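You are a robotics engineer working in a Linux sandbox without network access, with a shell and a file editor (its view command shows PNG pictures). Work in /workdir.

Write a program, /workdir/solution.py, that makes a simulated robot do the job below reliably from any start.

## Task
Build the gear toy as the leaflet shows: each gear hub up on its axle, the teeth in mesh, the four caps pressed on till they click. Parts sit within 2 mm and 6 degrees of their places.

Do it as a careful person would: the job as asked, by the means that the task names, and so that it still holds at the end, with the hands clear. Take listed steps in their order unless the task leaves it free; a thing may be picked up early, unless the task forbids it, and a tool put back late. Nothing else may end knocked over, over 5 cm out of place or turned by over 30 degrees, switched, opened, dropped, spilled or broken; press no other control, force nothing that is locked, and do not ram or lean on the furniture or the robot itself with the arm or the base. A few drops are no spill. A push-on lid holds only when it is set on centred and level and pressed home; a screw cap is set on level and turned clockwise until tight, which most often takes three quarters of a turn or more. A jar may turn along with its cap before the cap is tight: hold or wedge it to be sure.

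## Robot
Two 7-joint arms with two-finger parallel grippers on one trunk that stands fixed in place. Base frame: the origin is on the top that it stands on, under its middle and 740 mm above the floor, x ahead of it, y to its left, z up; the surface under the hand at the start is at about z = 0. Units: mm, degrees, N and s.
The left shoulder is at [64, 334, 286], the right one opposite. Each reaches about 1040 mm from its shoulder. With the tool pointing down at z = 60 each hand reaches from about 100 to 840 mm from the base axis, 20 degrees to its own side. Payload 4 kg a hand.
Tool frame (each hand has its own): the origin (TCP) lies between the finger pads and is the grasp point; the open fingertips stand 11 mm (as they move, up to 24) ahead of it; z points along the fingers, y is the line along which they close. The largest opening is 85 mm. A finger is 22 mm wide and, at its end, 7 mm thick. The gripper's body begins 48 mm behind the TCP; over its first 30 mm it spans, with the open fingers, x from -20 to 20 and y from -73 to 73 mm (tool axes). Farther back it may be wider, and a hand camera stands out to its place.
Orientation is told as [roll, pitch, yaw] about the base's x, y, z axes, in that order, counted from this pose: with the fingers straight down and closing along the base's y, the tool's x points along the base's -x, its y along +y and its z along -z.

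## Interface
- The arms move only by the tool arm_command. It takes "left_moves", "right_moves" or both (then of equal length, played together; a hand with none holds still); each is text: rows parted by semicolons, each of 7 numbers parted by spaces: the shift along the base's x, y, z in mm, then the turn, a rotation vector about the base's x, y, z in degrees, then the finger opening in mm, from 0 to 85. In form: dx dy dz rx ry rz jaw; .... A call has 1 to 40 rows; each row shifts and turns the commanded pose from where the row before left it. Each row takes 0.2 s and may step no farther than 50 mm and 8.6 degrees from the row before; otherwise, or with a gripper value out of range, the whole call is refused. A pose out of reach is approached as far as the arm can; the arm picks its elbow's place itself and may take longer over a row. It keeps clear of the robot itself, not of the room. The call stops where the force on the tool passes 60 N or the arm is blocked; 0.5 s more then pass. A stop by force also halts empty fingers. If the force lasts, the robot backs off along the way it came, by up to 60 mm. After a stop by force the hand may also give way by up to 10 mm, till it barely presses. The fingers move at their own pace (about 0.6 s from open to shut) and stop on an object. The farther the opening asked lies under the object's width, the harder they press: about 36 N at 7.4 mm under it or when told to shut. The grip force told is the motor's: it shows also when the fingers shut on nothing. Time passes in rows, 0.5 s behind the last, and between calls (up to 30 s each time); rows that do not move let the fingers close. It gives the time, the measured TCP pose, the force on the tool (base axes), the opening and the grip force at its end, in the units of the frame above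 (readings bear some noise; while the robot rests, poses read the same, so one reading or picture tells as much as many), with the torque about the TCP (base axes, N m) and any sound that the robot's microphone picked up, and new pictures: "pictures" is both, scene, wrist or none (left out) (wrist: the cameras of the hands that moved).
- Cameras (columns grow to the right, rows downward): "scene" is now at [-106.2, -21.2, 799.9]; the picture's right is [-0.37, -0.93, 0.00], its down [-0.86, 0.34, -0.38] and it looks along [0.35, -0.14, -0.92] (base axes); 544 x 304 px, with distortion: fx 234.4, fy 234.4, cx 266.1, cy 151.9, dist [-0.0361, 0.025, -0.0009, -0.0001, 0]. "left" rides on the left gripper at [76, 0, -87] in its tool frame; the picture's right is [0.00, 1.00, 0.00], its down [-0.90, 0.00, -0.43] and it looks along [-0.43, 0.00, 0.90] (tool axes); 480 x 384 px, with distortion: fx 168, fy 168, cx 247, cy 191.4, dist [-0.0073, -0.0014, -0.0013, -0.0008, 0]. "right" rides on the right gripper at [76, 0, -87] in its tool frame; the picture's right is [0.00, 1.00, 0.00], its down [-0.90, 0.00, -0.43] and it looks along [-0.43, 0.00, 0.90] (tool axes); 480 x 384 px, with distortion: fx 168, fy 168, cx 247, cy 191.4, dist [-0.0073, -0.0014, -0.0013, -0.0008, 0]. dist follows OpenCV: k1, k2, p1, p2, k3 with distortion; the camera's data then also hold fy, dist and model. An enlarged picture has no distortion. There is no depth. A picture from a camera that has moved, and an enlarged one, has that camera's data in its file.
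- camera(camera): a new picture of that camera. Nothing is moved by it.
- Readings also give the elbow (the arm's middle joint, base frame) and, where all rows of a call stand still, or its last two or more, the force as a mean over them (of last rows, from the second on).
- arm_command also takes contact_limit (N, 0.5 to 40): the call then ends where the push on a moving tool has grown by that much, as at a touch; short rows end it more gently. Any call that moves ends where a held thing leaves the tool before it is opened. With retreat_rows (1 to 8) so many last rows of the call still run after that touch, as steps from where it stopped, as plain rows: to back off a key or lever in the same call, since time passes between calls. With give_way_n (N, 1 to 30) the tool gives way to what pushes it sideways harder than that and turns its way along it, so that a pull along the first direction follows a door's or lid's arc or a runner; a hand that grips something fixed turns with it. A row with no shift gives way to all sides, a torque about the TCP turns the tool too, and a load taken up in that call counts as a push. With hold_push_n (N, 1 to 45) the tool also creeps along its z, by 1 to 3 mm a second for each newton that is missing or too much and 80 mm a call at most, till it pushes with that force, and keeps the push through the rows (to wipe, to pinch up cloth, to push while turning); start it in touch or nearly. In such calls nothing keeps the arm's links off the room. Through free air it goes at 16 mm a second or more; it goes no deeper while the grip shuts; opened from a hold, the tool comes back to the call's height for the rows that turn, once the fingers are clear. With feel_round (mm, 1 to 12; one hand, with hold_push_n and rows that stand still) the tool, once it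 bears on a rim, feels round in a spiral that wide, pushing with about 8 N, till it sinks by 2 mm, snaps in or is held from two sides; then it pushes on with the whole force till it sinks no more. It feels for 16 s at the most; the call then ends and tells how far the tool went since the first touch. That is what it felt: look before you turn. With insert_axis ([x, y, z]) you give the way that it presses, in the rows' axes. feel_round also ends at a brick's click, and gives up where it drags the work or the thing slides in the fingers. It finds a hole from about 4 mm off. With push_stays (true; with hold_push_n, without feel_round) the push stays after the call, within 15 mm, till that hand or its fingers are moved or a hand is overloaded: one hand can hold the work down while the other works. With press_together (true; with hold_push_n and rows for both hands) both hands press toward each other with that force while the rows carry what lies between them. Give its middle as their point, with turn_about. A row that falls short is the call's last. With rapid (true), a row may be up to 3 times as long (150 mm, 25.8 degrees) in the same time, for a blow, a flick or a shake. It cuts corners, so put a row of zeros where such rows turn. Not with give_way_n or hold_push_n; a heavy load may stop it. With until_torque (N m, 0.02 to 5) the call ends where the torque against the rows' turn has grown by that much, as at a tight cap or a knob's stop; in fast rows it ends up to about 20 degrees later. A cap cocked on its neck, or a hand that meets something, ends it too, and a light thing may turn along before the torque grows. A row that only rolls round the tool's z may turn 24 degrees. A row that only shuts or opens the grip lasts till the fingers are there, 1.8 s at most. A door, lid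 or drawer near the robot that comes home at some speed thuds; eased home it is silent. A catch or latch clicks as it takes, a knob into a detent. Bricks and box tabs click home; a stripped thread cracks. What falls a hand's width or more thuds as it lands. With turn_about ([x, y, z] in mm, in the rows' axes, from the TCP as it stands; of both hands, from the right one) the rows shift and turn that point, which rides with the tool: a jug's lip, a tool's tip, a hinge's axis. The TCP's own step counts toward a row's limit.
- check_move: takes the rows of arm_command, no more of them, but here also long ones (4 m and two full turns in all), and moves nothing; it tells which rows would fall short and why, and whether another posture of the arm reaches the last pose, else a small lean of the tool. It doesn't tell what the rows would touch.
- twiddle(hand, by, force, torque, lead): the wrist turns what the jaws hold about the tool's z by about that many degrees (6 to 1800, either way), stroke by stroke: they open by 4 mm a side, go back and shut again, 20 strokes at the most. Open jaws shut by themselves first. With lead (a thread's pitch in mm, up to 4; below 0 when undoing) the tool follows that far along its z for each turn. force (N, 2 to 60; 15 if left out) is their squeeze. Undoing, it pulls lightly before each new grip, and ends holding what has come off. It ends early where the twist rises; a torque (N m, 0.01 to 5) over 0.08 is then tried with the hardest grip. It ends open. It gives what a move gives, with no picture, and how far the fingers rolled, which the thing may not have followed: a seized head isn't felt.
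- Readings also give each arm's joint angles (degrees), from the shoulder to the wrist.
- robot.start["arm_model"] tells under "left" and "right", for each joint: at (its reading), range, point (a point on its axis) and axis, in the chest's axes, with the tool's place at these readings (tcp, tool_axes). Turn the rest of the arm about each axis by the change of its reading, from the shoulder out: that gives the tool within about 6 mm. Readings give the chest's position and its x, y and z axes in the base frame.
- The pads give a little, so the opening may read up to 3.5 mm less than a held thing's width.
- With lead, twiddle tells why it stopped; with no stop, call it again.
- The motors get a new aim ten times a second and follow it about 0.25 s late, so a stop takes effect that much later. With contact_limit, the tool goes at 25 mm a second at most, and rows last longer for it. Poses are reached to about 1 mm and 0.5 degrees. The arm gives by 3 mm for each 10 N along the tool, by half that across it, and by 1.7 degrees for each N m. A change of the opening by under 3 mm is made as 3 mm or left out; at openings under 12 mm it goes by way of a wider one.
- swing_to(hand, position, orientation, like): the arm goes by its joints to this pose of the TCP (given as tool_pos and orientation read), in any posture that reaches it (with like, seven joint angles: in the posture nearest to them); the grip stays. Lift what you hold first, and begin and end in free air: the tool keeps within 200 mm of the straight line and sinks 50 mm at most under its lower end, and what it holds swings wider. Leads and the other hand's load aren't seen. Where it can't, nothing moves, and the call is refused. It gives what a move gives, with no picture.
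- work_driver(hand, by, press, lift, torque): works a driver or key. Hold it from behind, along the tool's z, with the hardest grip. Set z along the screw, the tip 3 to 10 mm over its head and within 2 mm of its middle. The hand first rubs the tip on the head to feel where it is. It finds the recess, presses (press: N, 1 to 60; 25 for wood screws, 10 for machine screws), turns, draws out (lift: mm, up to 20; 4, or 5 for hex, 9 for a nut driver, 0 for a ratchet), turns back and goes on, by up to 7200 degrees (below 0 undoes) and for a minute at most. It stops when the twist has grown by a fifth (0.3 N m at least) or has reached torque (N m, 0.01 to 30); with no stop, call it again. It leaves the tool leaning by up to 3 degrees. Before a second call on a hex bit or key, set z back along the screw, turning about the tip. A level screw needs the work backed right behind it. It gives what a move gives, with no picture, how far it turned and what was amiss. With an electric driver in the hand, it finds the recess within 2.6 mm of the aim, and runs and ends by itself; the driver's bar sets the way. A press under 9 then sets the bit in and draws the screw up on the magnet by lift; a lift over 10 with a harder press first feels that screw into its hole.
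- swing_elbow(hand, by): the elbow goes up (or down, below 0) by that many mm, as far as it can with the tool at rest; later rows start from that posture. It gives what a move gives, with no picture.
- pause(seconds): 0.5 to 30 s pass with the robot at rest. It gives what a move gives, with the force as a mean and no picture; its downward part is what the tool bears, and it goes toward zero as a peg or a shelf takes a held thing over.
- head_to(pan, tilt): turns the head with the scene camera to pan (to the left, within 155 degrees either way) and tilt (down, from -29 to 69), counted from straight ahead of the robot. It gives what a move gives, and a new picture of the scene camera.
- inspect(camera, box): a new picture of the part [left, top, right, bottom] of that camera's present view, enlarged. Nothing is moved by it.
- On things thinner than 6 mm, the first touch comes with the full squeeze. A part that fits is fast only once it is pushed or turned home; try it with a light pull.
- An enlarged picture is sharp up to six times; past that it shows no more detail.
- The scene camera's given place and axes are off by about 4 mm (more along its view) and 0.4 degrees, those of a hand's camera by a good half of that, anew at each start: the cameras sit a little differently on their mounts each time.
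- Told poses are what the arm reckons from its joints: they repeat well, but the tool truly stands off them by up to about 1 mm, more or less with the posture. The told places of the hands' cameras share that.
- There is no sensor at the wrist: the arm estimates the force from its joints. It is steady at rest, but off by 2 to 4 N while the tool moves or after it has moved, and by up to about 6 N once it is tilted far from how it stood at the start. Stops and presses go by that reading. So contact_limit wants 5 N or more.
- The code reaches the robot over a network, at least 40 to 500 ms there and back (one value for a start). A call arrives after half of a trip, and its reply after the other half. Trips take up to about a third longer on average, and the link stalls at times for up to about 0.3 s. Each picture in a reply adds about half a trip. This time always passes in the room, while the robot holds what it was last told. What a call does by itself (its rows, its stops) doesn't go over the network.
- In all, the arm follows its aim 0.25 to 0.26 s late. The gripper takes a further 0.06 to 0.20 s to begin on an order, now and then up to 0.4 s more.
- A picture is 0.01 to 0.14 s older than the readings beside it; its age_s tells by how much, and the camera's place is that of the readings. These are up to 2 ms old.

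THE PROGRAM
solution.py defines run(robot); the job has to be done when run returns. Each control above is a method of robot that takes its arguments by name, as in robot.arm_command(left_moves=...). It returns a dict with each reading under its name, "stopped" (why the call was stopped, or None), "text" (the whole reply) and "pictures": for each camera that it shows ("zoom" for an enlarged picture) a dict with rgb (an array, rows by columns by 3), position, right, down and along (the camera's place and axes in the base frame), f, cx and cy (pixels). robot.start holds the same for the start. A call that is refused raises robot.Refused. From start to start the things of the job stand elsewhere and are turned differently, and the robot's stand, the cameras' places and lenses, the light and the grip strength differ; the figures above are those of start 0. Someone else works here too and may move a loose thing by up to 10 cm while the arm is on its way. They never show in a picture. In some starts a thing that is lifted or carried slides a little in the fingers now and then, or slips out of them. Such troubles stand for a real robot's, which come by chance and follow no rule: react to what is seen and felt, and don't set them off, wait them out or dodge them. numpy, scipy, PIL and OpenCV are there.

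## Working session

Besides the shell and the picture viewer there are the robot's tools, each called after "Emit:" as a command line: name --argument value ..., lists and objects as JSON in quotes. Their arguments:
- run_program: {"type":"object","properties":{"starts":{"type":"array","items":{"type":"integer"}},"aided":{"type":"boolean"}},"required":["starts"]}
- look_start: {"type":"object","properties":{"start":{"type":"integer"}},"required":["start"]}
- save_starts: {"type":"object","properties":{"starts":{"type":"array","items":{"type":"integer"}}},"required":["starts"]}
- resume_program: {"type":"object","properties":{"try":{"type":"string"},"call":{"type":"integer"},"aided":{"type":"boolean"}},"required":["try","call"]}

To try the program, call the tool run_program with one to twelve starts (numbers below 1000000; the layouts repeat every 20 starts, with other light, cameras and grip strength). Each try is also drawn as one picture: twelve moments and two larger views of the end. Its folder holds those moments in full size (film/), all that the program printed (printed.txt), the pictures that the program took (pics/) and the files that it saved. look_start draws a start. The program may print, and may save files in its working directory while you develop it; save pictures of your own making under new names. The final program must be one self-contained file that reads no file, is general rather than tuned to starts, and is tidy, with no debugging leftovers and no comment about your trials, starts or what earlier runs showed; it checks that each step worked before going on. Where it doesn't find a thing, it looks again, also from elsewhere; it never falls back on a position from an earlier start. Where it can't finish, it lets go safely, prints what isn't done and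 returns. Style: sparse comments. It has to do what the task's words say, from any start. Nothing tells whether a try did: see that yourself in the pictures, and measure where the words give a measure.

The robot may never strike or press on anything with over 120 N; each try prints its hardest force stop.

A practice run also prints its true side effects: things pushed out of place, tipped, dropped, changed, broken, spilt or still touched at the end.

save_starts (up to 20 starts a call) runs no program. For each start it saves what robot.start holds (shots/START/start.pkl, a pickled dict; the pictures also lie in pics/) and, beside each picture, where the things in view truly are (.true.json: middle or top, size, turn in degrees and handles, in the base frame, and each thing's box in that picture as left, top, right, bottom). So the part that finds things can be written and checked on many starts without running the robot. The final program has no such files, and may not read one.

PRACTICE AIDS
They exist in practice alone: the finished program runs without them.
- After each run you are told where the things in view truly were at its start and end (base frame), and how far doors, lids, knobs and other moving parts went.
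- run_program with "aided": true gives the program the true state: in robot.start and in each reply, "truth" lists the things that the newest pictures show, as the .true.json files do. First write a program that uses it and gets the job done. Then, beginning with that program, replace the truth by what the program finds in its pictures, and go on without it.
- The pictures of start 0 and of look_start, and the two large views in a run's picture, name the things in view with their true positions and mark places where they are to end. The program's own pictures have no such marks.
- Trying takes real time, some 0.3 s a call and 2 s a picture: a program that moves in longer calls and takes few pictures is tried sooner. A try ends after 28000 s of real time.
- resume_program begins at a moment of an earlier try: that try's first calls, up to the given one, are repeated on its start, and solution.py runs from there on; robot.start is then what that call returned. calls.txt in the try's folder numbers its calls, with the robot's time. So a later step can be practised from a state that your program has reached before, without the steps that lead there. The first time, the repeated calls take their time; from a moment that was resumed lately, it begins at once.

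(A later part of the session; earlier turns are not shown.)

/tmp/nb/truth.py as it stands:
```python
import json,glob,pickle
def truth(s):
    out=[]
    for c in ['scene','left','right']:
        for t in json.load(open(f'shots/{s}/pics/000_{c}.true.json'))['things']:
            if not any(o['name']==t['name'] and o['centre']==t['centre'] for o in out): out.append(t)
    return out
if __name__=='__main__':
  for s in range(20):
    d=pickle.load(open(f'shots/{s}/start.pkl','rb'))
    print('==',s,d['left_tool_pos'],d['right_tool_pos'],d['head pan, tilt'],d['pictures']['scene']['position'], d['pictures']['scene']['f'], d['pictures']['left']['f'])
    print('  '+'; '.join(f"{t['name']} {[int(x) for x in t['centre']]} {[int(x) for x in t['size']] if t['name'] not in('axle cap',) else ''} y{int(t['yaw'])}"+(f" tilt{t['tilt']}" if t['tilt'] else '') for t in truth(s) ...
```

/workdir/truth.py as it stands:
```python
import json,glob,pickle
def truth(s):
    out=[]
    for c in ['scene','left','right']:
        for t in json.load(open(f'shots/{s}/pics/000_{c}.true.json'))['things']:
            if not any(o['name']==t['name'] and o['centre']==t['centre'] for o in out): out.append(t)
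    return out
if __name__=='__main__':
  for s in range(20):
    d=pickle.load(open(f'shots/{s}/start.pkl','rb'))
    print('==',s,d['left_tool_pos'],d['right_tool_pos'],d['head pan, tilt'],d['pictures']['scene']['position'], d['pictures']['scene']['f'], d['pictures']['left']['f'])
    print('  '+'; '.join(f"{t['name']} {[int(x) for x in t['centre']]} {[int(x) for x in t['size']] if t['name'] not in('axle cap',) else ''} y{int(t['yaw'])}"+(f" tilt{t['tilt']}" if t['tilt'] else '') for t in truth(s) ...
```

Emit:
run_program --starts '[100,101,102,103,104,105,106,107,108,109]'

```text
start 100: the program ran to its end; ended at 550 s after 370 calls; force stops 0; side effects: none; picture: runs/033_start100/film.png
truly, at the start (base frame, mm): gear board middle [294.0, -111.0, 26.0], turned -87.0 degrees; red gear middle [419.0, -17.0, 17.0], turned -172.0 degrees; yellow gear middle [261.0, -468.0, 10.0], turned 150.0 degrees; blue gear middle [324.0, 120.0, 10.0], turned -165.0 degrees; green gear middle [212.0, 144.0, 10.0], turned -110.0 degrees; axle cap middle [289.0, 256.0, 9.0], turned -174.0 degrees; axle cap middle [423.0, -90.0, 9.0], turned -97.0 degrees; axle cap middle [164.0, -368.0, 9.0], turned 70.0 degrees; axle cap middle [122.0, -125.0, 9.0], turned -82.0 degrees; leaflet middle [579.0, -100.0, 133.0], turned -90.0 degrees
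truly, at the end (base frame, mm): gear board middle [293.0, -111.0, 26.0], turned -87.0 degrees; red gear middle [284.0, -50.0, 39.0], turned -87.0 degrees; yellow gear middle [314.0, -94.0, 32.0], turned -87.0 degrees; blue gear middle [288.0, -135.0, 32.0], turned -31.0 degrees; green gear middle [317.0, -179.0, 32.0], turned -55.0 degrees; axle cap middle [317.0, -179.0, 52.0], turned 139.0 degrees; axle cap middle [284.0, -50.0, 52.0], turned -52.0 degrees; axle cap middle [288.0, -135.0, 52.0], turned 73.0 degrees; axle cap middle [314.0, -94.0, 52.0], turned -73.0 degrees; lantern rib middle [360.0, 523.0, 75.0], turned -90.0 degrees; lantern rib middle [315.0, 523.0, 75.0], turned -90.0 degrees; lantern rib middle [270.0, 523.0, 75.0], turned -90.0 degrees; leaflet middle [579.0, 700.0, 133.0], turned -90.0 degrees; lantern base middle [285.0, 700.0, 78.0], turned -90.0 degrees; top plate middle [325.0, 385.0, 24.0], turned -86.0 degrees
The toy is built.

start 101: the program ran to its end; ended at 531 s after 340 calls; force stops 0; side effects: none; picture: runs/033_start101/film.png
truly, at the start (base frame, mm): gear board middle [291.0, 27.0, 26.0], turned -103.0 degrees; red gear middle [381.0, -167.0, 17.0], turned 22.0 degrees; yellow gear middle [152.0, -163.0, 10.0], turned 114.0 degrees; blue gear middle [250.0, 281.0, 10.0], turned -66.0 degrees; green gear middle [484.0, 184.0, 10.0], turned 74.0 degrees; axle cap middle [422.0, 142.0, 9.0], turned 1.0 degrees; axle cap middle [241.0, 185.0, 9.0], turned 128.0 degrees; axle cap middle [484.0, 39.0, 9.0], turned -177.0 degrees; axle cap middle [300.0, -188.0, 9.0], turned 88.0 degrees; leaflet middle [629.0, 50.0, 133.0], turned -90.0 degrees; top plate middle [375.0, 535.0, 24.0], turned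 -86.0 degrees
truly, at the end (base frame, mm): gear board middle [291.0, 27.0, 26.0], turned -103.0 degrees; red gear middle [299.0, 88.0, 39.0], turned -103.0 degrees; yellow gear middle [317.0, 37.0, 32.0], turned -69.0 degrees; blue gear middle [280.0, 5.0, 32.0], turned -93.0 degrees; green gear middle [296.0, -45.0, 32.0], turned -169.0 degrees; axle cap middle [316.0, 38.0, 52.0], turned 2.0 degrees; axle cap middle [299.0, 88.0, 52.0], turned 132.0 degrees; axle cap middle [296.0, -45.0, 52.0], turned 170.0 degrees; axle cap middle [280.0, 5.0, 52.0], turned 77.0 degrees; lantern rib middle [410.0, 673.0, 75.0], turned -90.0 degrees; lantern rib middle [365.0, 673.0, 75.0], turned -90.0 degrees; lantern rib middle [320.0, 673.0, 75.0], turned -90.0 degrees; top plate middle [375.0, 535.0, 24.0], turned -86.0 degrees; white base middle [311.0, -825.0, 18.0], turned -92.0 degrees; leaflet middle [629.0, 850.0, 133.0], turned -90.0 degrees
The toy is built.

start 102: the program ran to its end; ended at 816 s after 481 calls; force stops 0; side effects: none; picture: runs/033_start102/film.png
truly, at the start (base frame, mm): gear board middle [280.0, 51.0, 26.0], turned -176.0 degrees; red gear middle [197.0, -237.0, 17.0], turned -108.0 degrees; yellow gear middle [308.0, -208.0, 10.0], turned -49.0 degrees; blue gear middle [251.0, 251.0, 10.0], turned -15.0 degrees; green gear middle [382.0, 261.0, 10.0], turned 53.0 degrees; axle cap middle [481.0, 305.0, 9.0], turned 165.0 degrees; axle cap middle [383.0, 406.0, 9.0], turned 140.0 degrees; axle cap middle [393.0, -300.0, 9.0], turned -7.0 degrees; axle cap middle [307.0, -73.0, 9.0], turned 43.0 degrees; leaflet middle [551.0, -37.0, 133.0], turned -90.0 degrees; top plate middle [325.0, 535.0, 24.0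], turned -86.0 degrees; lantern rib middle [360.0, 673.0, 75.0], turned -90.0 degrees; lantern rib middle [315.0, 673.0, 75.0], turned -90.0 degrees; lantern rib middle [270.0, 673.0, 75.0], turned -90.0 degrees
truly, at the end (base frame, mm): gear board middle [282.0, 51.0, 26.0], turned -177.0 degrees; red gear middle [342.0, 60.0, 39.0], turned -177.0 degrees; yellow gear middle [299.0, 30.0, 32.0], turned 48.0 degrees; blue gear middle [258.0, 56.0, 32.0], turned -86.0 degrees; green gear middle [213.0, 27.0, 32.0], turned 107.0 degrees; axle cap middle [213.0, 27.0, 52.0], turned -52.0 degrees; axle cap middle [257.0, 56.0, 52.0], turned 68.0 degrees; axle cap middle [298.0, 30.0, 52.0], turned 14.0 degrees; axle cap middle [342.0, 61.0, 52.0], turned 109.0 degrees; lantern rib middle [360.0, 673.0, 75.0], turned -90.0 degrees; lantern rib middle [315.0, 673.0, 75.0], turned -90.0 degrees; lantern rib middle [270.0, 673.0, 75.0], turned -90.0 degrees; top plate middle [325.0, 535.0, 24.0], turned -86.0 degrees; leaflet middle [579.0, 850.0, 133.0], turned -90.0 degrees; white base middle [261.0, -825.0, 18.0], turned -92.0 degrees; lantern base middle [285.0, 850.0, 78.0], turned -90.0 degrees
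Setback: the green part is not in the fingers
Setback: the cap part is not in the fingers
Setback: no hand gets at the cap part
Setback: no hand gets at the cap part
The toy is built.

start 103: the program ran to its end; ended at 536 s after 308 calls; force stops 0; side effects: none; picture: runs/033_start103/film.png
truly, at the start (base frame, mm): gear board middle [215.0, -42.0, 26.0], turned 124.0 degrees; red gear middle [381.0, -197.0, 17.0], turned 177.0 degrees; yellow gear middle [258.0, -231.0, 10.0], turned 43.0 degrees; blue gear middle [402.0, 95.0, 10.0], turned 124.0 degrees; green gear middle [275.0, 218.0, 10.0], turned -123.0 degrees; axle cap middle [144.0, 130.0, 9.0], turned -167.0 degrees; axle cap middle [174.0, 172.0, 9.0], turned 0.0 degrees; axle cap middle [412.0, -10.0, 9.0], turned -68.0 degrees; axle cap middle [461.0, -263.0, 9.0], turned 134.0 degrees; leaflet middle [573.0, 23.0, 133.0], turned -90.0 degrees
truly, at the end (base frame, mm): gear board middle [214.0, -41.0, 26.0], turned 125.0 degrees; red gear middle [254.0, -87.0, 39.0], turned 124.0 degrees; yellow gear middle [205.0, -66.0, 32.0], turned 100.0 degrees; blue gear middle [206.0, -18.0, 32.0], turned 101.0 degrees; green gear middle [158.0, 5.0, 32.0], turned -131.0 degrees; axle cap middle [205.0, -67.0, 52.0], turned 137.0 degrees; axle cap middle [206.0, -18.0, 52.0], turned -10.0 degrees; axle cap middle [254.0, -88.0, 52.0], turned -80.0 degrees; axle cap middle [158.0, 5.0, 52.0], turned -167.0 degrees; lantern rib middle [360.0, 623.0, 75.0], turned -90.0 degrees; lantern rib middle [315.0, 623.0, 75.0], turned -90.0 degrees; lantern rib middle [270.0, 623.0, 75.0], turned -90.0 degrees; top plate middle [325.0, 485.0, 24.0], turned -86.0 degrees; leaflet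 middle [579.0, 800.0, 133.0], turned -90.0 degrees
The toy is built.

start 104: the program ran to its end; ended at 514 s after 310 calls; force stops 0; side effects: none; picture: runs/033_start104/film.png
truly, at the start (base frame, mm): gear board middle [330.0, 67.0, 26.0], turned 179.0 degrees; red gear middle [415.0, -122.0, 17.0], turned -25.0 degrees; yellow gear middle [214.0, -329.0, 10.0], turned -66.0 degrees; blue gear middle [261.0, 220.0, 10.0], turned 69.0 degrees; green gear middle [470.0, 355.0, 10.0], turned 3.0 degrees; axle cap middle [488.0, -46.0, 9.0], turned 29.0 degrees; axle cap middle [338.0, 211.0, 9.0], turned 21.0 degrees; axle cap middle [422.0, -228.0, 9.0], turned -101.0 degrees; axle cap middle [356.0, -286.0, 9.0], turned 73.0 degrees; leaflet middle [620.0, 43.0, 133.0], turned -89.0 degrees
truly, at the end (base frame, mm): gear board middle [330.0, 66.0, 26.0], turned 179.0 degrees; red gear middle [391.0, 71.0, 39.0], turned 179.0 degrees; yellow gear middle [345.0, 44.0, 32.0], turned 44.0 degrees; blue gear middle [307.0, 72.0, 32.0], turned -15.0 degrees; green gear middle [260.0, 47.0, 32.0], turned 12.0 degrees; axle cap middle [345.0, 44.0, 52.0], turned 107.0 degrees; axle cap middle [391.0, 71.0, 52.0], turned 35.0 degrees; axle cap middle [306.0, 72.0, 52.0], turned -27.0 degrees; axle cap middle [260.0, 46.0, 52.0], turned 120.0 degrees; lantern rib middle [410.0, 673.0, 75.0], turned -90.0 degrees; lantern rib middle [365.0, 673.0, 75.0], turned -90.0 degrees; lantern rib middle [320.0, 673.0, 75.0], turned -90.0 degrees; top plate middle [375.0, 535.0, 24.0], turned -86.0 degrees; white base middle [311.0, -825.0, 18.0], turned -92.0 degrees; leaflet middle [629.0, 850.0, 133.0], turned -90.0 degrees
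The toy is built.

start 105: the program ran to its end; ended at 625 s after 399 calls; force stops 0; side effects: none; picture: runs/033_start105/film.png
truly, at the start (base frame, mm): gear board middle [220.0, 140.0, 26.0], turned 179.0 degrees; red gear middle [423.0, -305.0, 17.0], turned -53.0 degrees; yellow gear middle [14.0, -136.0, 10.0], turned -47.0 degrees; blue gear middle [223.0, -3.0, 10.0], turned 65.0 degrees; green gear middle [325.0, -26.0, 10.0], turned 175.0 degrees; axle cap middle [263.0, 353.0, 9.0], turned -6.0 degrees; axle cap middle [250.0, 269.0, 9.0], turned -180.0 degrees; axle cap middle [285.0, -172.0, 9.0], turned -131.0 degrees; axle cap middle [139.0, -317.0, 9.0], turned 2.0 degrees; leaflet middle [529.0, 40.0, 133.0], turned -90.0 degrees; top plate middle [275.0, 485.0, 24.0], turned -86.0 degrees
truly, at the end (base frame, mm): gear board middle [220.0, 140.0, 26.0], turned 179.0 degrees; red gear middle [281.0, 145.0, 39.0], turned 177.0 degrees; yellow gear middle [235.0, 117.0, 32.0], turned -94.0 degrees; blue gear middle [196.0, 146.0, 32.0], turned -15.0 degrees; green gear middle [150.0, 120.0, 32.0], turned 171.0 degrees; axle cap middle [235.0, 118.0, 52.0], turned -27.0 degrees; axle cap middle [281.0, 145.0, 52.0], turned 120.0 degrees; axle cap middle [196.0, 146.0, 52.0], turned -98.0 degrees; axle cap middle [150.0, 120.0, 52.0], turned 35.0 degrees; lantern rib middle [310.0, 623.0, 75.0], turned -90.0 degrees; lantern rib middle [265.0, 623.0, 75.0], turned -90.0 degrees; lantern rib middle [220.0, 623.0, 75.0], turned -90.0 degrees; leaflet middle [529.0, 800.0, 133.0], turned -90.0 degrees; top plate middle [275.0, 485.0, 24.0], turned -86.0 degrees; lantern base middle [235.0, 800.0, 78.0], turned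 -90.0 degrees
The toy is built.

start 106: the program ran to its end; ended at 694 s after 427 calls; force stops 0; side effects: none; picture: runs/033_start106/film.png
truly, at the start (base frame, mm): gear board middle [249.0, -30.0, 26.0], turned -8.0 degrees; red gear middle [453.0, -59.0, 17.0], turned 149.0 degrees; yellow gear middle [477.0, -163.0, 10.0], turned 131.0 degrees; blue gear middle [551.0, 276.0, 10.0], turned 102.0 degrees; green gear middle [431.0, 125.0, 10.0], turned -148.0 degrees; axle cap middle [453.0, 231.0, 9.0], turned -54.0 degrees; axle cap middle [386.0, 307.0, 9.0], turned 40.0 degrees; axle cap middle [295.0, -361.0, 9.0], turned 51.0 degrees; axle cap middle [322.0, -274.0, 9.0], turned -36.0 degrees; leaflet middle [629.0, -50.0, 133.0], turned -90.0 degrees; top plate middle [375.0, 435.0, 24.0], turned -86.0 degrees; lantern rib middle [410.0, 573.0, 75.0], turned -90.0 degrees; lantern rib middle [365.0, 573.0, 75.0], turned -90.0 degrees; lantern rib middle [320.0, 573.0, 75.0], turned -90.0 degrees
truly, at the end (base frame, mm): gear board middle [248.0, -29.0, 26.0], turned -8.0 degrees; red gear middle [188.0, -27.0, 39.0], turned -7.0 degrees; yellow gear middle [236.0, -6.0, 32.0], turned -60.0 degrees; blue gear middle [271.0, -38.0, 32.0], turned -88.0 degrees; green gear middle [320.0, -18.0, 32.0], turned 98.0 degrees; axle cap middle [236.0, -5.0, 52.0], turned -151.0 degrees; axle cap middle [320.0, -18.0, 52.0], turned -23.0 degrees; axle cap middle [271.0, -38.0, 52.0], turned 93.0 degrees; axle cap middle [187.0, -27.0, 52.0], turned 14.0 degrees; lantern rib middle [410.0, 573.0, 75.0], turned -90.0 degrees; lantern rib middle [365.0, 573.0, 75.0], turned -90.0 degrees; lantern rib middle [320.0, 573.0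, 75.0], turned -90.0 degrees; top plate middle [375.0, 435.0, 24.0], turned -86.0 degrees; lantern base middle [335.0, 750.0, 78.0], turned -90.0 degrees; leaflet middle [629.0, 750.0, 133.0], turned -90.0 degrees
Setback: the red part is not in the fingers
Setback: the red part is not in the fingers
The toy is built.

start 107: the program ran to its end; ended at 471 s after 305 calls; force stops 0; side effects: none; picture: runs/033_start107/film.png
truly, at the start (base frame, mm): gear board middle [366.0, 103.0, 26.0], turned -91.0 degrees; red gear middle [229.0, -46.0, 17.0], turned 178.0 degrees; yellow gear middle [492.0, -161.0, 10.0], turned -145.0 degrees; blue gear middle [235.0, 173.0, 10.0], turned 94.0 degrees; green gear middle [336.0, 309.0, 10.0], turned -170.0 degrees; axle cap middle [384.0, 443.0, 9.0], turned 85.0 degrees; axle cap middle [229.0, 294.0, 9.0], turned -78.0 degrees; axle cap middle [488.0, 156.0, 9.0], turned 114.0 degrees; axle cap middle [330.0, -205.0, 9.0], turned -91.0 degrees; leaflet middle [629.0, 100.0, 133.0], turned -90.0 degrees; top plate middle [375.0, 585.0, 24.0], turned -86.0 degrees; lantern rib middle [410.0, 723.0, 75.0], turned -90.0 degrees; lantern rib middle [365.0, 723.0, 75.0], turned -90.0 degrees
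truly, at the end (base frame, mm): gear board middle [366.0, 103.0, 26.0], turned -92.0 degrees; red gear middle [362.0, 164.0, 39.0], turned -92.0 degrees; yellow gear middle [389.0, 118.0, 32.0], turned -32.0 degrees; blue gear middle [359.0, 79.0, 32.0], turned 91.0 degrees; green gear middle [385.0, 32.0, 32.0], turned -120.0 degrees; axle cap middle [385.0, 32.0, 52.0], turned 27.0 degrees; axle cap middle [388.0, 118.0, 52.0], turned -50.0 degrees; axle cap middle [362.0, 163.0, 52.0], turned 66.0 degrees; axle cap middle [360.0, 79.0, 52.0], turned -63.0 degrees; lantern rib middle [410.0, 723.0, 75.0], turned -90.0 degrees; lantern rib middle [365.0, 723.0, 75.0], turned -90.0 degrees; lantern rib middle [320.0, 723.0, 75.0], turned -90.0 degrees; top plate middle [375.0, 585.0, 24.0], turned -86.0 degrees; white base middle [311.0, -775.0, 18.0], turned -92.0 degrees; white base middle [219.0, -775.0, 18.0], turned -88.0 degrees
The toy is built.

start 108: the program ran to its end; ended at 689 s after 338 calls; force stops 0; side effects: none; picture: runs/033_start108/film.png
truly, at the start (base frame, mm): gear board middle [179.0, 75.0, 26.0], turned -65.0 degrees; red gear middle [394.0, 9.0, 17.0], turned 123.0 degrees; yellow gear middle [392.0, -126.0, 10.0], turned 163.0 degrees; blue gear middle [266.0, 288.0, 10.0], turned 19.0 degrees; green gear middle [373.0, 144.0, 10.0], turned -118.0 degrees; axle cap middle [117.0, 264.0, 9.0], turned -70.0 degrees; axle cap middle [385.0, 269.0, 9.0], turned 55.0 degrees; axle cap middle [364.0, -380.0, 9.0], turned -34.0 degrees; axle cap middle [245.0, -262.0, 9.0], turned -114.0 degrees; leaflet middle [579.0, -4.0, 133.0], turned -90.0 degrees
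truly, at the end (base frame, mm): gear board middle [179.0, 76.0, 26.0], turned -66.0 degrees; red gear middle [149.0, 129.0, 39.0], turned -66.0 degrees; yellow gear middle [193.0, 99.0, 32.0], turned -115.0 degrees; blue gear middle [184.0, 52.0, 32.0], turned 57.0 degrees; green gear middle [227.0, 21.0, 32.0], turned 48.0 degrees; axle cap middle [149.0, 129.0, 52.0], turned -22.0 degrees; axle cap middle [193.0, 100.0, 52.0], turned 5.0 degrees; axle cap middle [227.0, 21.0, 52.0], turned 34.0 degrees; axle cap middle [184.0, 52.0, 52.0], turned -120.0 degrees; lantern rib middle [360.0, 623.0, 75.0], turned -90.0 degrees; lantern rib middle [315.0, 623.0, 75.0], turned -90.0 degrees; lantern rib middle [270.0, 623.0, 75.0], turned -90.0 degrees; top plate middle [325.0, 485.0, 24.0], turned -86.0 degrees; leaflet middle [579.0, 800.0, 133.0], turned -90.0 degrees; lantern base middle [285.0, 800.0, 78.0], turned -90.0 degrees
The toy is built.

start 109: the program ran to its end; ended at 464 s after 289 calls; force stops 0; side effects: none; picture: runs/033_start109/film.png
truly, at the start (base frame, mm): gear board middle [201.0, 61.0, 26.0], turned 32.0 degrees; red gear middle [442.0, -173.0, 17.0], turned -116.0 degrees; yellow gear middle [311.0, -125.0, 10.0], turned -117.0 degrees; blue gear middle [495.0, 345.0, 10.0], turned 104.0 degrees; green gear middle [465.0, 59.0, 10.0], turned -84.0 degrees; axle cap middle [432.0, 231.0, 9.0], turned -171.0 degrees; axle cap middle [392.0, 126.0, 9.0], turned -15.0 degrees; axle cap middle [350.0, -213.0, 9.0], turned -100.0 degrees; axle cap middle [182.0, -133.0, 9.0], turned -114.0 degrees; leaflet middle [631.0, 65.0, 133.0], turned -91.0 degrees
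truly, at the end (base frame, mm): gear board middle [203.0, 60.0, 26.0], turned 32.0 degrees; red gear middle [155.0, 23.0, 39.0], turned 32.0 degrees; yellow gear middle [177.0, 70.0, 32.0], turned 147.0 degrees; blue gear middle [226.0, 67.0, 32.0], turned -68.0 degrees; green gear middle [251.0, 114.0, 32.0], turned -155.0 degrees; axle cap middle [226.0, 68.0, 52.0], turned 152.0 degrees; axle cap middle [178.0, 70.0, 52.0], turned -39.0 degrees; axle cap middle [251.0, 114.0, 52.0], turned -50.0 degrees; axle cap middle [154.0, 23.0, 52.0], turned 175.0 degrees; lantern rib middle [410.0, 673.0, 75.0], turned -90.0 degrees; lantern rib middle [365.0, 673.0, 75.0], turned -90.0 degrees; lantern rib middle [320.0, 673.0, 75.0], turned -90.0 degrees; top plate middle [375.0, 535.0, 24.0], turned -86.0 degrees; white base middle [311.0, -825.0, 18.0], turned -92.0 degrees; lantern base middle [335.0, 850.0, 78.0], turned -90.0 degrees; leaflet middle [629.0, 850.0, 133.0], turned -90.0 degrees
The toy is built.
```

```bash
cd /workdir && python3 moved.py runs/033* ; ls runs/033_start102; cat runs/033_start102/printed.txt | head -30; sed -n 1120,1500p solution.py
```

```text
checked 10
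calls.txt
film
film.png
pics
printed.txt
solution.py
Setback: the green part is not in the fingers
Setback: the cap part is not in the fingers
Setback: no hand gets at the cap part
Setback: no hand gets at the cap part
The toy is built.
            hand, bottom = placed(rest @ hold, hand_spheres(round(width))), Part(kind, rest).bottom
            rise = max(-bottom, 1 - (hand[:, 2] - hand[:, 3]).min())
            fall = max(rise + bottom - 4, 0)
            if not (fall and tilt):
                cost = 200 * (tilt > 80) + 60 * (tilt > 130) + min(tilt, 70) / 2 + strain(steep) + 50 * fall
                options.append((cost, rest.shifted(rise * Z)))
    return sorted(options, key=lambda option: option[0])


def strain(steep):
    """What it costs to hold the hand so many degrees off the vertical."""
    return steep / 4 + max(steep - 35, 0) ** 2 / 20


def region(pose, radius, top=25.0):
    return pose.apply(drum(radius, 0, top))


class Job:
    def __init__(self, robot):
        self.robot = robot
        self.mishaps = Setback, robot.Refused
        self.arms = [Arm(robot, side) for side in ("left", "right")]
        self.room = Room(self.arms)
        self.scene = None
        self.lost_at = None
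        self.pressed = set()
        self.surveys = 0

    # Getting about

    def travel(self, arm, goal):
        if arm.pose.distance(goal) < 60 and arm.pose.angle(goal) < 12 and arm.move(goal):
            return
        for _, route in zip(range(4), self.room.routes(arm, goal)):
            start = arm.pose
            if all(arm.swing(stop) for stop in route) and arm.move(goal):
                return
            self.check_load(arm)
            if arm.stopped or arm.back_off():
                arm.blocked.append(goal.xy)
                raise Setback(f"the {arm.side} arm met something")
            if arm.pose.distance(start) > 1:
                break
        arm.barred.append(goal)
        raise NoWay(f"the {arm.side} arm found no way")

    def rise(self, arm, z):
        for _ in range(2):
            if arm.pose.z > z - 2 or arm.move(arm.aim.at_height(z)):
                return
            self.check_load(arm)
        raise Setback(f"the {arm.side} hand could not rise")

    def lift(self, arm):
        self.rise(arm, arm.aim.z + CARRY - arm.held().bottom)

    def park(self, arm):
        if arm.pose.distance(arm.parked) > 5:
            self.rise(arm, 110 if self.room.leaflet else 345)
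            self.travel(arm, arm.parked)

    def make_way_for(self, arm):
        self.park(self.room.other(arm))

    def check_load(self, arm):
        if arm.load and ("left the tool" in arm.text or not -5.5 < arm.width - arm.taken.width < 3):
            kind, arm.load, self.lost_at = arm.load.kind, None, arm.pose.xy
            raise Setback(f"the {kind} part is not in the fingers")

    # Looking

    def board_region(self, margin=8.0):
        return self.room.board.apply(box((*(-BOARD_HALF - margin), BOARD_TOP), (*(BOARD_HALF + margin), 40)))

    def fit_board(self, view, guess, freedom=BOARD_FREE):
        return fit([view], board_model(self.room.gears, self.room.caps), guess, freedom, (10, 6, 3, 1.5, 1, 0.7))

    def scene_board(self):
        view = self.scene.zoom(box((30, -330, 0), (560, 330, 0)))
        score, guess = find_board(view, (-40, -440), (640, 440))
        found = self.fit_board(view, guess)
        if score < 0.8 or found.share < 0.4:
            raise Setback("the board is not to be seen")
        return found.pose

    def scene_leaflet(self):
        found = find_leaflet(self.scene.zoom(box((330, -400, 0), (640, 400, 0))), (250, -450), (700, 450))
        if found.share < 0.75:
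            raise Setback("the leaflet is not to be seen")
        return Pose.level(found.pose.xy, 0, found.pose.yaw)

    def survey(self):
        """Finds the leaflet, the board and the loose parts from above."""
        room = self.room
        for arm in self.arms:
            self.park(arm)
        whole = self.robot.head_to(pan=0, tilt=65)["pictures"]["scene"]
        self.scene = self.scene or Camera(self.robot, "scene", whole)
        room.leaflet = self.scene_leaflet()
        room.board = self.scene_board()
        if not all(arm.calibrated for arm in self.arms):
            self.calibrate_all()
        self.take_stock([self.scene.zoom(box((x - 200, y - 290, 0), (x + 200, y + 290, 0)), room.screens())
                         for x in (90, 430) for y in (-240, 240)])
        if self.surveys and self.todo():
            self.inspect_axle(self.face_board(), self.todo()[0])
        self.search()
        self.surveys += 1

    def take_stock(self, views):
        room, found = self.room, []
        room.loose = []
        for view in views:
            plan = Plan(view, 8, (-100, -560), (660, 560))
            for kind in set(room.missing()):
                found += [(kind, fit_upright(view, kind, spot)) for spot in spots_of(plan, kind)]
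        for kind, f in sorted(found, key=lambda item: (item[0] == "cap", -item[1].share)):
            part = Part(kind, f.pose)
            apart = all(f.pose.distance(p.pose) > p.radius + 5 for p in room.loose)
            on_table = room.beyond_board(f.pose.pos) > part.radius / 2 + 16
            if f.share > 0.6 and apart and on_table and not room.doubts(part) and room.admits(part):
                room.loose.append(part)
        room.half_width = max([470, *(abs(p.pose.pos[1]) + 85 for p in room.loose)])

    def lookout(self, xy):
        """An arm and a pose from which it has a free view of a place on the table."""
        options = []
        for arm, yaw, back in product(self.arms, range(0, 360, 30), (40, 80, 130)):
            pose = tool_pose(np.r_[xy, 170] - turn(Z, yaw)[:, 0] * back, yaw)
            if self.room.has_room(arm, pose, 85, 12):
                options.append((back + arm.wound(pose) / 10 - arm.outward * xy[1] / 10, arm, pose))
        return min(options, key=lambda option: option[0])[1:] if options else None

    def search(self):
        """Looks with the hands' cameras for the parts that the head does not see."""
        room = self.room
        places = SEARCH_PLACES + turn(Z, 137 * self.surveys)[:2, 0] * 50 * (self.surveys > 0)
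        if self.lost_at is not None:
            places = sorted([self.lost_at, *places], key=lambda xy: np.linalg.norm(xy - self.lost_at))
        for xy in places:
            lookout = room.missing() and self.lookout(xy)
            if not lookout:
                continue
            arm, pose = lookout
            with suppress(NoWay):
                self.make_way_for(arm)
                self.travel(arm, pose)
                arm.grip(85)
                for part in self.scan(arm, set(room.missing()), xy, 160):
                    if room.admits(part):
                        room.loose.append(part)
        self.lost_at = None

    def scan(self, arm, kinds, xy, reach):
        """Yields the loose parts that a hand's camera sees near a place, however they lie; the nearest first."""
        screens = self.room.screens()
        view = arm.zoom(region(Pose.level(xy), reach), screens)
        plan = Plan(view, 8, xy - reach - 20, xy + reach + 20)
        spots = [(kind, spot) for kind in kinds for spot in spots_of(plan, kind)]
        for kind, spot in sorted(spots, key=lambda item: np.linalg.norm(item[1][:2] - xy))[:6]:
            found = self.identify(arm, kind, spot, screens)
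            if found.share > 0.65:
                yield Part(kind, found.pose)

    def identify(self, arm, kind, spot, screens):
        room = self.room
        view = arm.zoom(region(Pose.level(spot), radius_of(kind) + 16), screens)
        floors, found = room.floors(spot, kind), fit_upright(view, kind, spot)
        plain = found.pose.z < 2 and floors == {0} if kind == "cap" else found.pose.z < 4 and found.pose.tilt < 2
        if plain and found.share > 0.9:
            return found
        fits = tumbled_cap_fits(view, spot, floors) if kind == "cap" else tumbled_gear_fits(view, kind, spot)
        return max(fits, key=lambda f: f.share - room.oddity(Part(kind, f.pose)))

    def spot(self, arm, part):
        """Looks afresh for a loose part, which may have been moved."""
        others = [p.middle for p in self.room.loose if p is not part and p.kind == part.kind]
        for seen in self.scan(arm, [part.kind], part.middle[:2], 110 + part.radius):
            if all(np.linalg.norm(seen.middle - other) > 12 for other in others):
                return self.update(part, seen.pose)
        raise self.doubt(part, f"the {part.kind} part is not where it was")

    def doubt(self, part, why):
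        """Has the next survey look for a part with a hand's camera."""
        self.room.doubted.append(part.middle[:2])
        self.lost_at = part.pose.xy
        return Setback(why)

    def update(self, part, pose):
        moved = Part(part.kind, pose)
        self.room.loose = [moved if p is part else p for p in self.room.loose]
        return moved

    def measure(self, arm, part, earlier=()):
        view = arm.zoom(region(part.pose, part.radius + 6, 20))
        if part.kind == "cap":
            return fit_cap([*earlier, view], part.pose, 1.5, CLOSE_UP)
        return fit_gear(view, part.kind, part.pose, 4, (9, 9, 3, 2, 2, 9), covers=self.room.axle_solids(), known=True)

    def look_at_board(self, arm, freedom=BOARD_FREE):
        screens = arm.held().solids if arm.load else ()
        found = self.fit_board(arm.zoom(self.board_region(), screens), self.room.board, freedom)
        if found.share < 0.7:
            xy = self.room.board.xy
            wide = arm.zoom(self.board_region(110), screens)
            self.room.board = self.fit_board(wide, find_board(wide, xy - 260, xy + 260)[1], freedom).pose
            found = self.fit_board(arm.zoom(self.board_region(), screens), self.room.board, freedom)
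        if found.share < 0.6:
            raise Setback("the board is not where it was")
        self.room.board = Pose.level(found.pose.xy, 0, found.pose.yaw)
        return found

    def board_views(self, arm):
        """Tool poses that see the board from well apart sides."""
        options = []
        for yaw in range(0, 360, 15):
            for back in (60, 20, 100):
                pose = tool_pose(self.room.board.pos + turn(Z, yaw) @ (-back, 0, 125), yaw)
                if self.room.has_room(arm, pose, arm.width, 12):
                    options.append(pose)
                    break
        options.sort(key=lambda pose: arm.posture(pose).roll)
        if len(options) < 3:
            raise Setback(f"the {arm.side} hand gets no view of the board")
        spare = max(len(options) - 13, 0) // 2
        return [options[i] for i in (spare, len(options) // 2, -1 - spare)][::-int(arm.outward)]

    def face_board(self):
        arm = min(self.arms, key=lambda arm: arm.pose.z)
        self.make_way_for(arm)
        self.travel(arm, self.board_views(arm)[1])
        arm.grip(85)
        self.look_at_board(arm)
        return arm

    def calibrate(self, arm):
        """Finds how the hand's camera truly sits, from views of the board."""
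        self.make_way_for(arm)
        arm.camera.error, matches = Pose(), []
        for pose in self.board_views(arm):
            self.travel(arm, pose)
            matches += self.look_at_board(arm, (15, 15, 8, 0.6, 0.6, 6)).matches

        def residuals(x):
            board = Pose.level(x[6:8], 0, x[8])
            for m in matches:
                m.view.pose = m.view.told @ nudged(Pose(), x[:6])
            return np.concatenate([*(misses(m, board) for m in matches), x[:3] / 4, x[3:6] / 0.4])

        guess = np.r_[np.zeros(6), self.room.board.xy, self.room.board.yaw]
        scales = np.array([1, 1, 1, 0.2, 0.2, 0.2, 1, 1, 0.2])
        result = least_squares(residuals, guess, loss="soft_l1", f_scale=0.5, x_scale=scales)
        if np.percentile(np.abs(result.fun), 75) > 1.5 or np.abs(result.x[:3]).max() > 10:
            raise Setback("the views of the board disagree")
        arm.camera.error, arm.calibrated = nudged(Pose(), result.x[:6]), True
        self.room.board = Pose.level(result.x[6:8], 0, result.x[8])
        self.park(arm)

    def calibrate_all(self):
        for arm in self.arms:
            if not arm.calibrated:
                self.calibrate(arm)
        seen, camera = self.scene_board(), self.scene.whole.pose
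        if seen.distance(self.room.board) < 25:
            self.scene.error = Pose(camera.rot.T @ (self.room.board.pos - seen.pos))
            self.room.leaflet = self.scene_leaflet()

    def look_at_load(self, arm):
        """Finds how the part sits in the fingers, where it may have slid or pivoted; False if it is not seen."""
        self.check_load(arm)
        if arm.taken.by_rim:
            return True
        kind, guess = arm.held()
        view = arm.zoom(region(guess, arm.load.radius + 10, 20))
        pads, fits = arm.pose @ Pose((TIP - 6) * Z), []
        for slide, pivot in ((0, 0), (5, 0), (0, 8), (0, -8), (0, 16), (0, -16), (0, 24), (0, -24)):
            start = pads @ Pose(slide * Z, turn(Y, pivot)) @ pads.inverse() @ guess
            if kind == "cap":
                fits.append(fit([view], cap_model(EITHER_WAY), start, CAP_IN_HAND, CLOSE_UP, pads.rot))
            else:
                fits.append(fit_gear(view, kind, start, 3, GEAR_IN_HAND, held_by=pads))
            if fits[-1].share > 0.75:
                break
        found = best_of(fits)
        if found.share > 0.55:
            arm.load = Part(kind, arm.pose.inverse() @ found.pose)
        return found.share > 0.55

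    def look_at_gear(self, arm, colour, board, freedom):
        """The fit of a gear on its axle."""
        room = self.room
        seat = board @ axle_pose(colour, SEAT, room.gears.get(colour, 0))
        view = arm.zoom(region(seat, tip_radius(colour) + 5, 38), arm.held().solids if arm.load else ())
        covers = room.axle_solids() + [s for p in room.fitted() if p.kind == "cap" for s in p.solids]
        return best_of(fit_gear(view, colour, seat.shifted(z * Z), 1, freedom, True, covers) for z in (0, PLATE))

    def look_at_cap(self, gear):
        """The fit of a cap on the axle of a gear, in the picture of that gear."""
        seat, views = gear.pose.shifted((CAP_SEAT - SEAT) * Z), [gear.matches[0].view]
        upward = (0.2, 0.2, 3, 0.1, 0.1, 0.1)
        return best_of(fit(views, cap_model(EITHER_WAY), seat.shifted(z * Z), upward, (2, 1.2, 0.8)) for z in (0, 3))

    def inspect_axle(self, arm, colour):
        """Notes what sits on an axle, and how well."""
        room = self.room
        gear = self.look_at_gear(arm, colour, room.board, (2, 2, 4, 1, 1, 9))
        if gear.share < 0.6 or np.linalg.norm(gear.pose.xy - (room.board @ axle_pose(colour)).xy) > 3.5:
            return
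        if gear.pose.z < SEAT + 3 and gear.pose.tilt < 3:
            room.gears[colour] = wrap(gear.pose.yaw - room.board.yaw)
        elif colour not in room.gears:
            room.loose.append(Part(colour, gear.pose))
        if len(room.gears) == 4 and colour not in room.home:
            cap = self.look_at_cap(gear)
            room.caps.discard(colour)
            if cap.share > 0.7:
                room.caps.add(colour)
                if cap.pose.z - gear.pose.z < CAP_SEAT - SEAT + 1.2 and colour in self.pressed:
                    room.home.add(colour)

    # Planning

    def seatings(self, arm, kind, colour, hold):
        """Ways to bring a held part onto its axle, with the pose to look at the axle from; the best first."""
        room, options = self.room, []
        level, part = CAP_SEAT if kind == "cap" else SEAT, Part(kind, Pose())
        for yaw in [0] if kind == "red" else range(0, 360, 15):
            seat = room.board @ axle_pose(colour, level, yaw)
            tool = seat @ hold
            above = tool.shifted((CARRY - level) * Z)
            if not all(map(arm.reaches, (tool, above, tool.turned(15), tool.turned(-15)), (5, 5, 0, 0))):
                continue
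            gap = room.gap(arm, tool, part.width + 10, seat.xy)
            front = unit(tool.rot[:, 0] * (1, 1, 0))
            for aside in (0, 50, -50) if gap > 2 else ():
                look = above.shifted(turn(Z, aside) @ front * -(part.radius + 24))
                if room.has_room(arm, look, part.width, 4):
                    cost = abs(aside) / 10 - min(gap, 12) + arm.wound(tool) / 60
                    if kind in COLOURS[1:]:
                        mate = room.board @ axle_pose(COLOURS[COLOURS.index(kind) - 1])
                        cost -= 6 * min(front @ unit(mate.pos - seat.pos), 0.3)
                    options.append(Seating(cost, tool, look))
                    break
        return sorted(options, key=lambda option: option.cost)

    def grasps(self, part, colour, leans=LEANS):
        """Ways to pick up a part, the best first, and whether it can then go straight onto its axle."""
        options, base = [], part.footing
        for arm in self.arms:
            across = max(-base.pos[1] * arm.outward, 0)
            can_seat = cache(lambda yaw: bool(self.seatings(arm, part.kind, colour, part.hold(yaw))))
            for lean in leans:
                before = len(options)
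                for yaw, sign in product(part.grip_yaws(), (1, -1) if lean else (1,)):
                    hold = part.hold(yaw, sign * lean)
                    tool = base @ hold
                    ends = tool, tool.shifted(HOVER * base.axis)
                    if tool.tilt < 110 or not all(part.shows_to(end) and arm.reaches(end, 5) for end in ends):
                        continue
                    gap = min(self.room.gap(arm, tool.shifted(up * base.axis), part.opening, base.xy) for up in (0, 42))
                    if gap > 1.5:
                        straight = (part.pose.inverse() @ tool).tilt > 175
                        direct = straight and can_seat(yaw if part.kind == "red" else 0)
                        cost = lean / 2 + strain(180 - tool.tilt) - min(gap, 12) + across / 25
                        if not direct:
                            ways = rests(part.kind, part.pose.inverse() @ tool, part.width)
                            cost += 50 + (ways[0][0] if ways else np.inf)
                        cost += arm.wound(tool) / 60 + 3 * (arm.pose.z > 300)
                        options.append(Grasp(cost, arm, hold, direct))
                if len(options) > before + 4 and part.pose.tilt < 4:
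                    break
        return sorted(options, key=lambda option: option.cost)

    def free_spot(self, arm, colour, taken):
        """Where and how to set the held part down, so that the next grip brings it nearer to its axle."""
        room, kind, hold = self.room, arm.load.kind, arm.load.pose.inverse()
        spots = [np.array([x, y, 0]) for x in range(130, 480, 30) for y in range(-270, 271, 30)]
        spots = [spot for spot in spots if all(np.linalg.norm(spot[:2] - xy) > 70 for xy in taken)]
        spots.sort(key=lambda spot: np.linalg.norm(spot - (arm.pose.pos + 2 * MIDFIELD) / 3))
        bodies = (np.array([[*spot[:2], 10, arm.load.radius + 28]]) for spot in spots)
```

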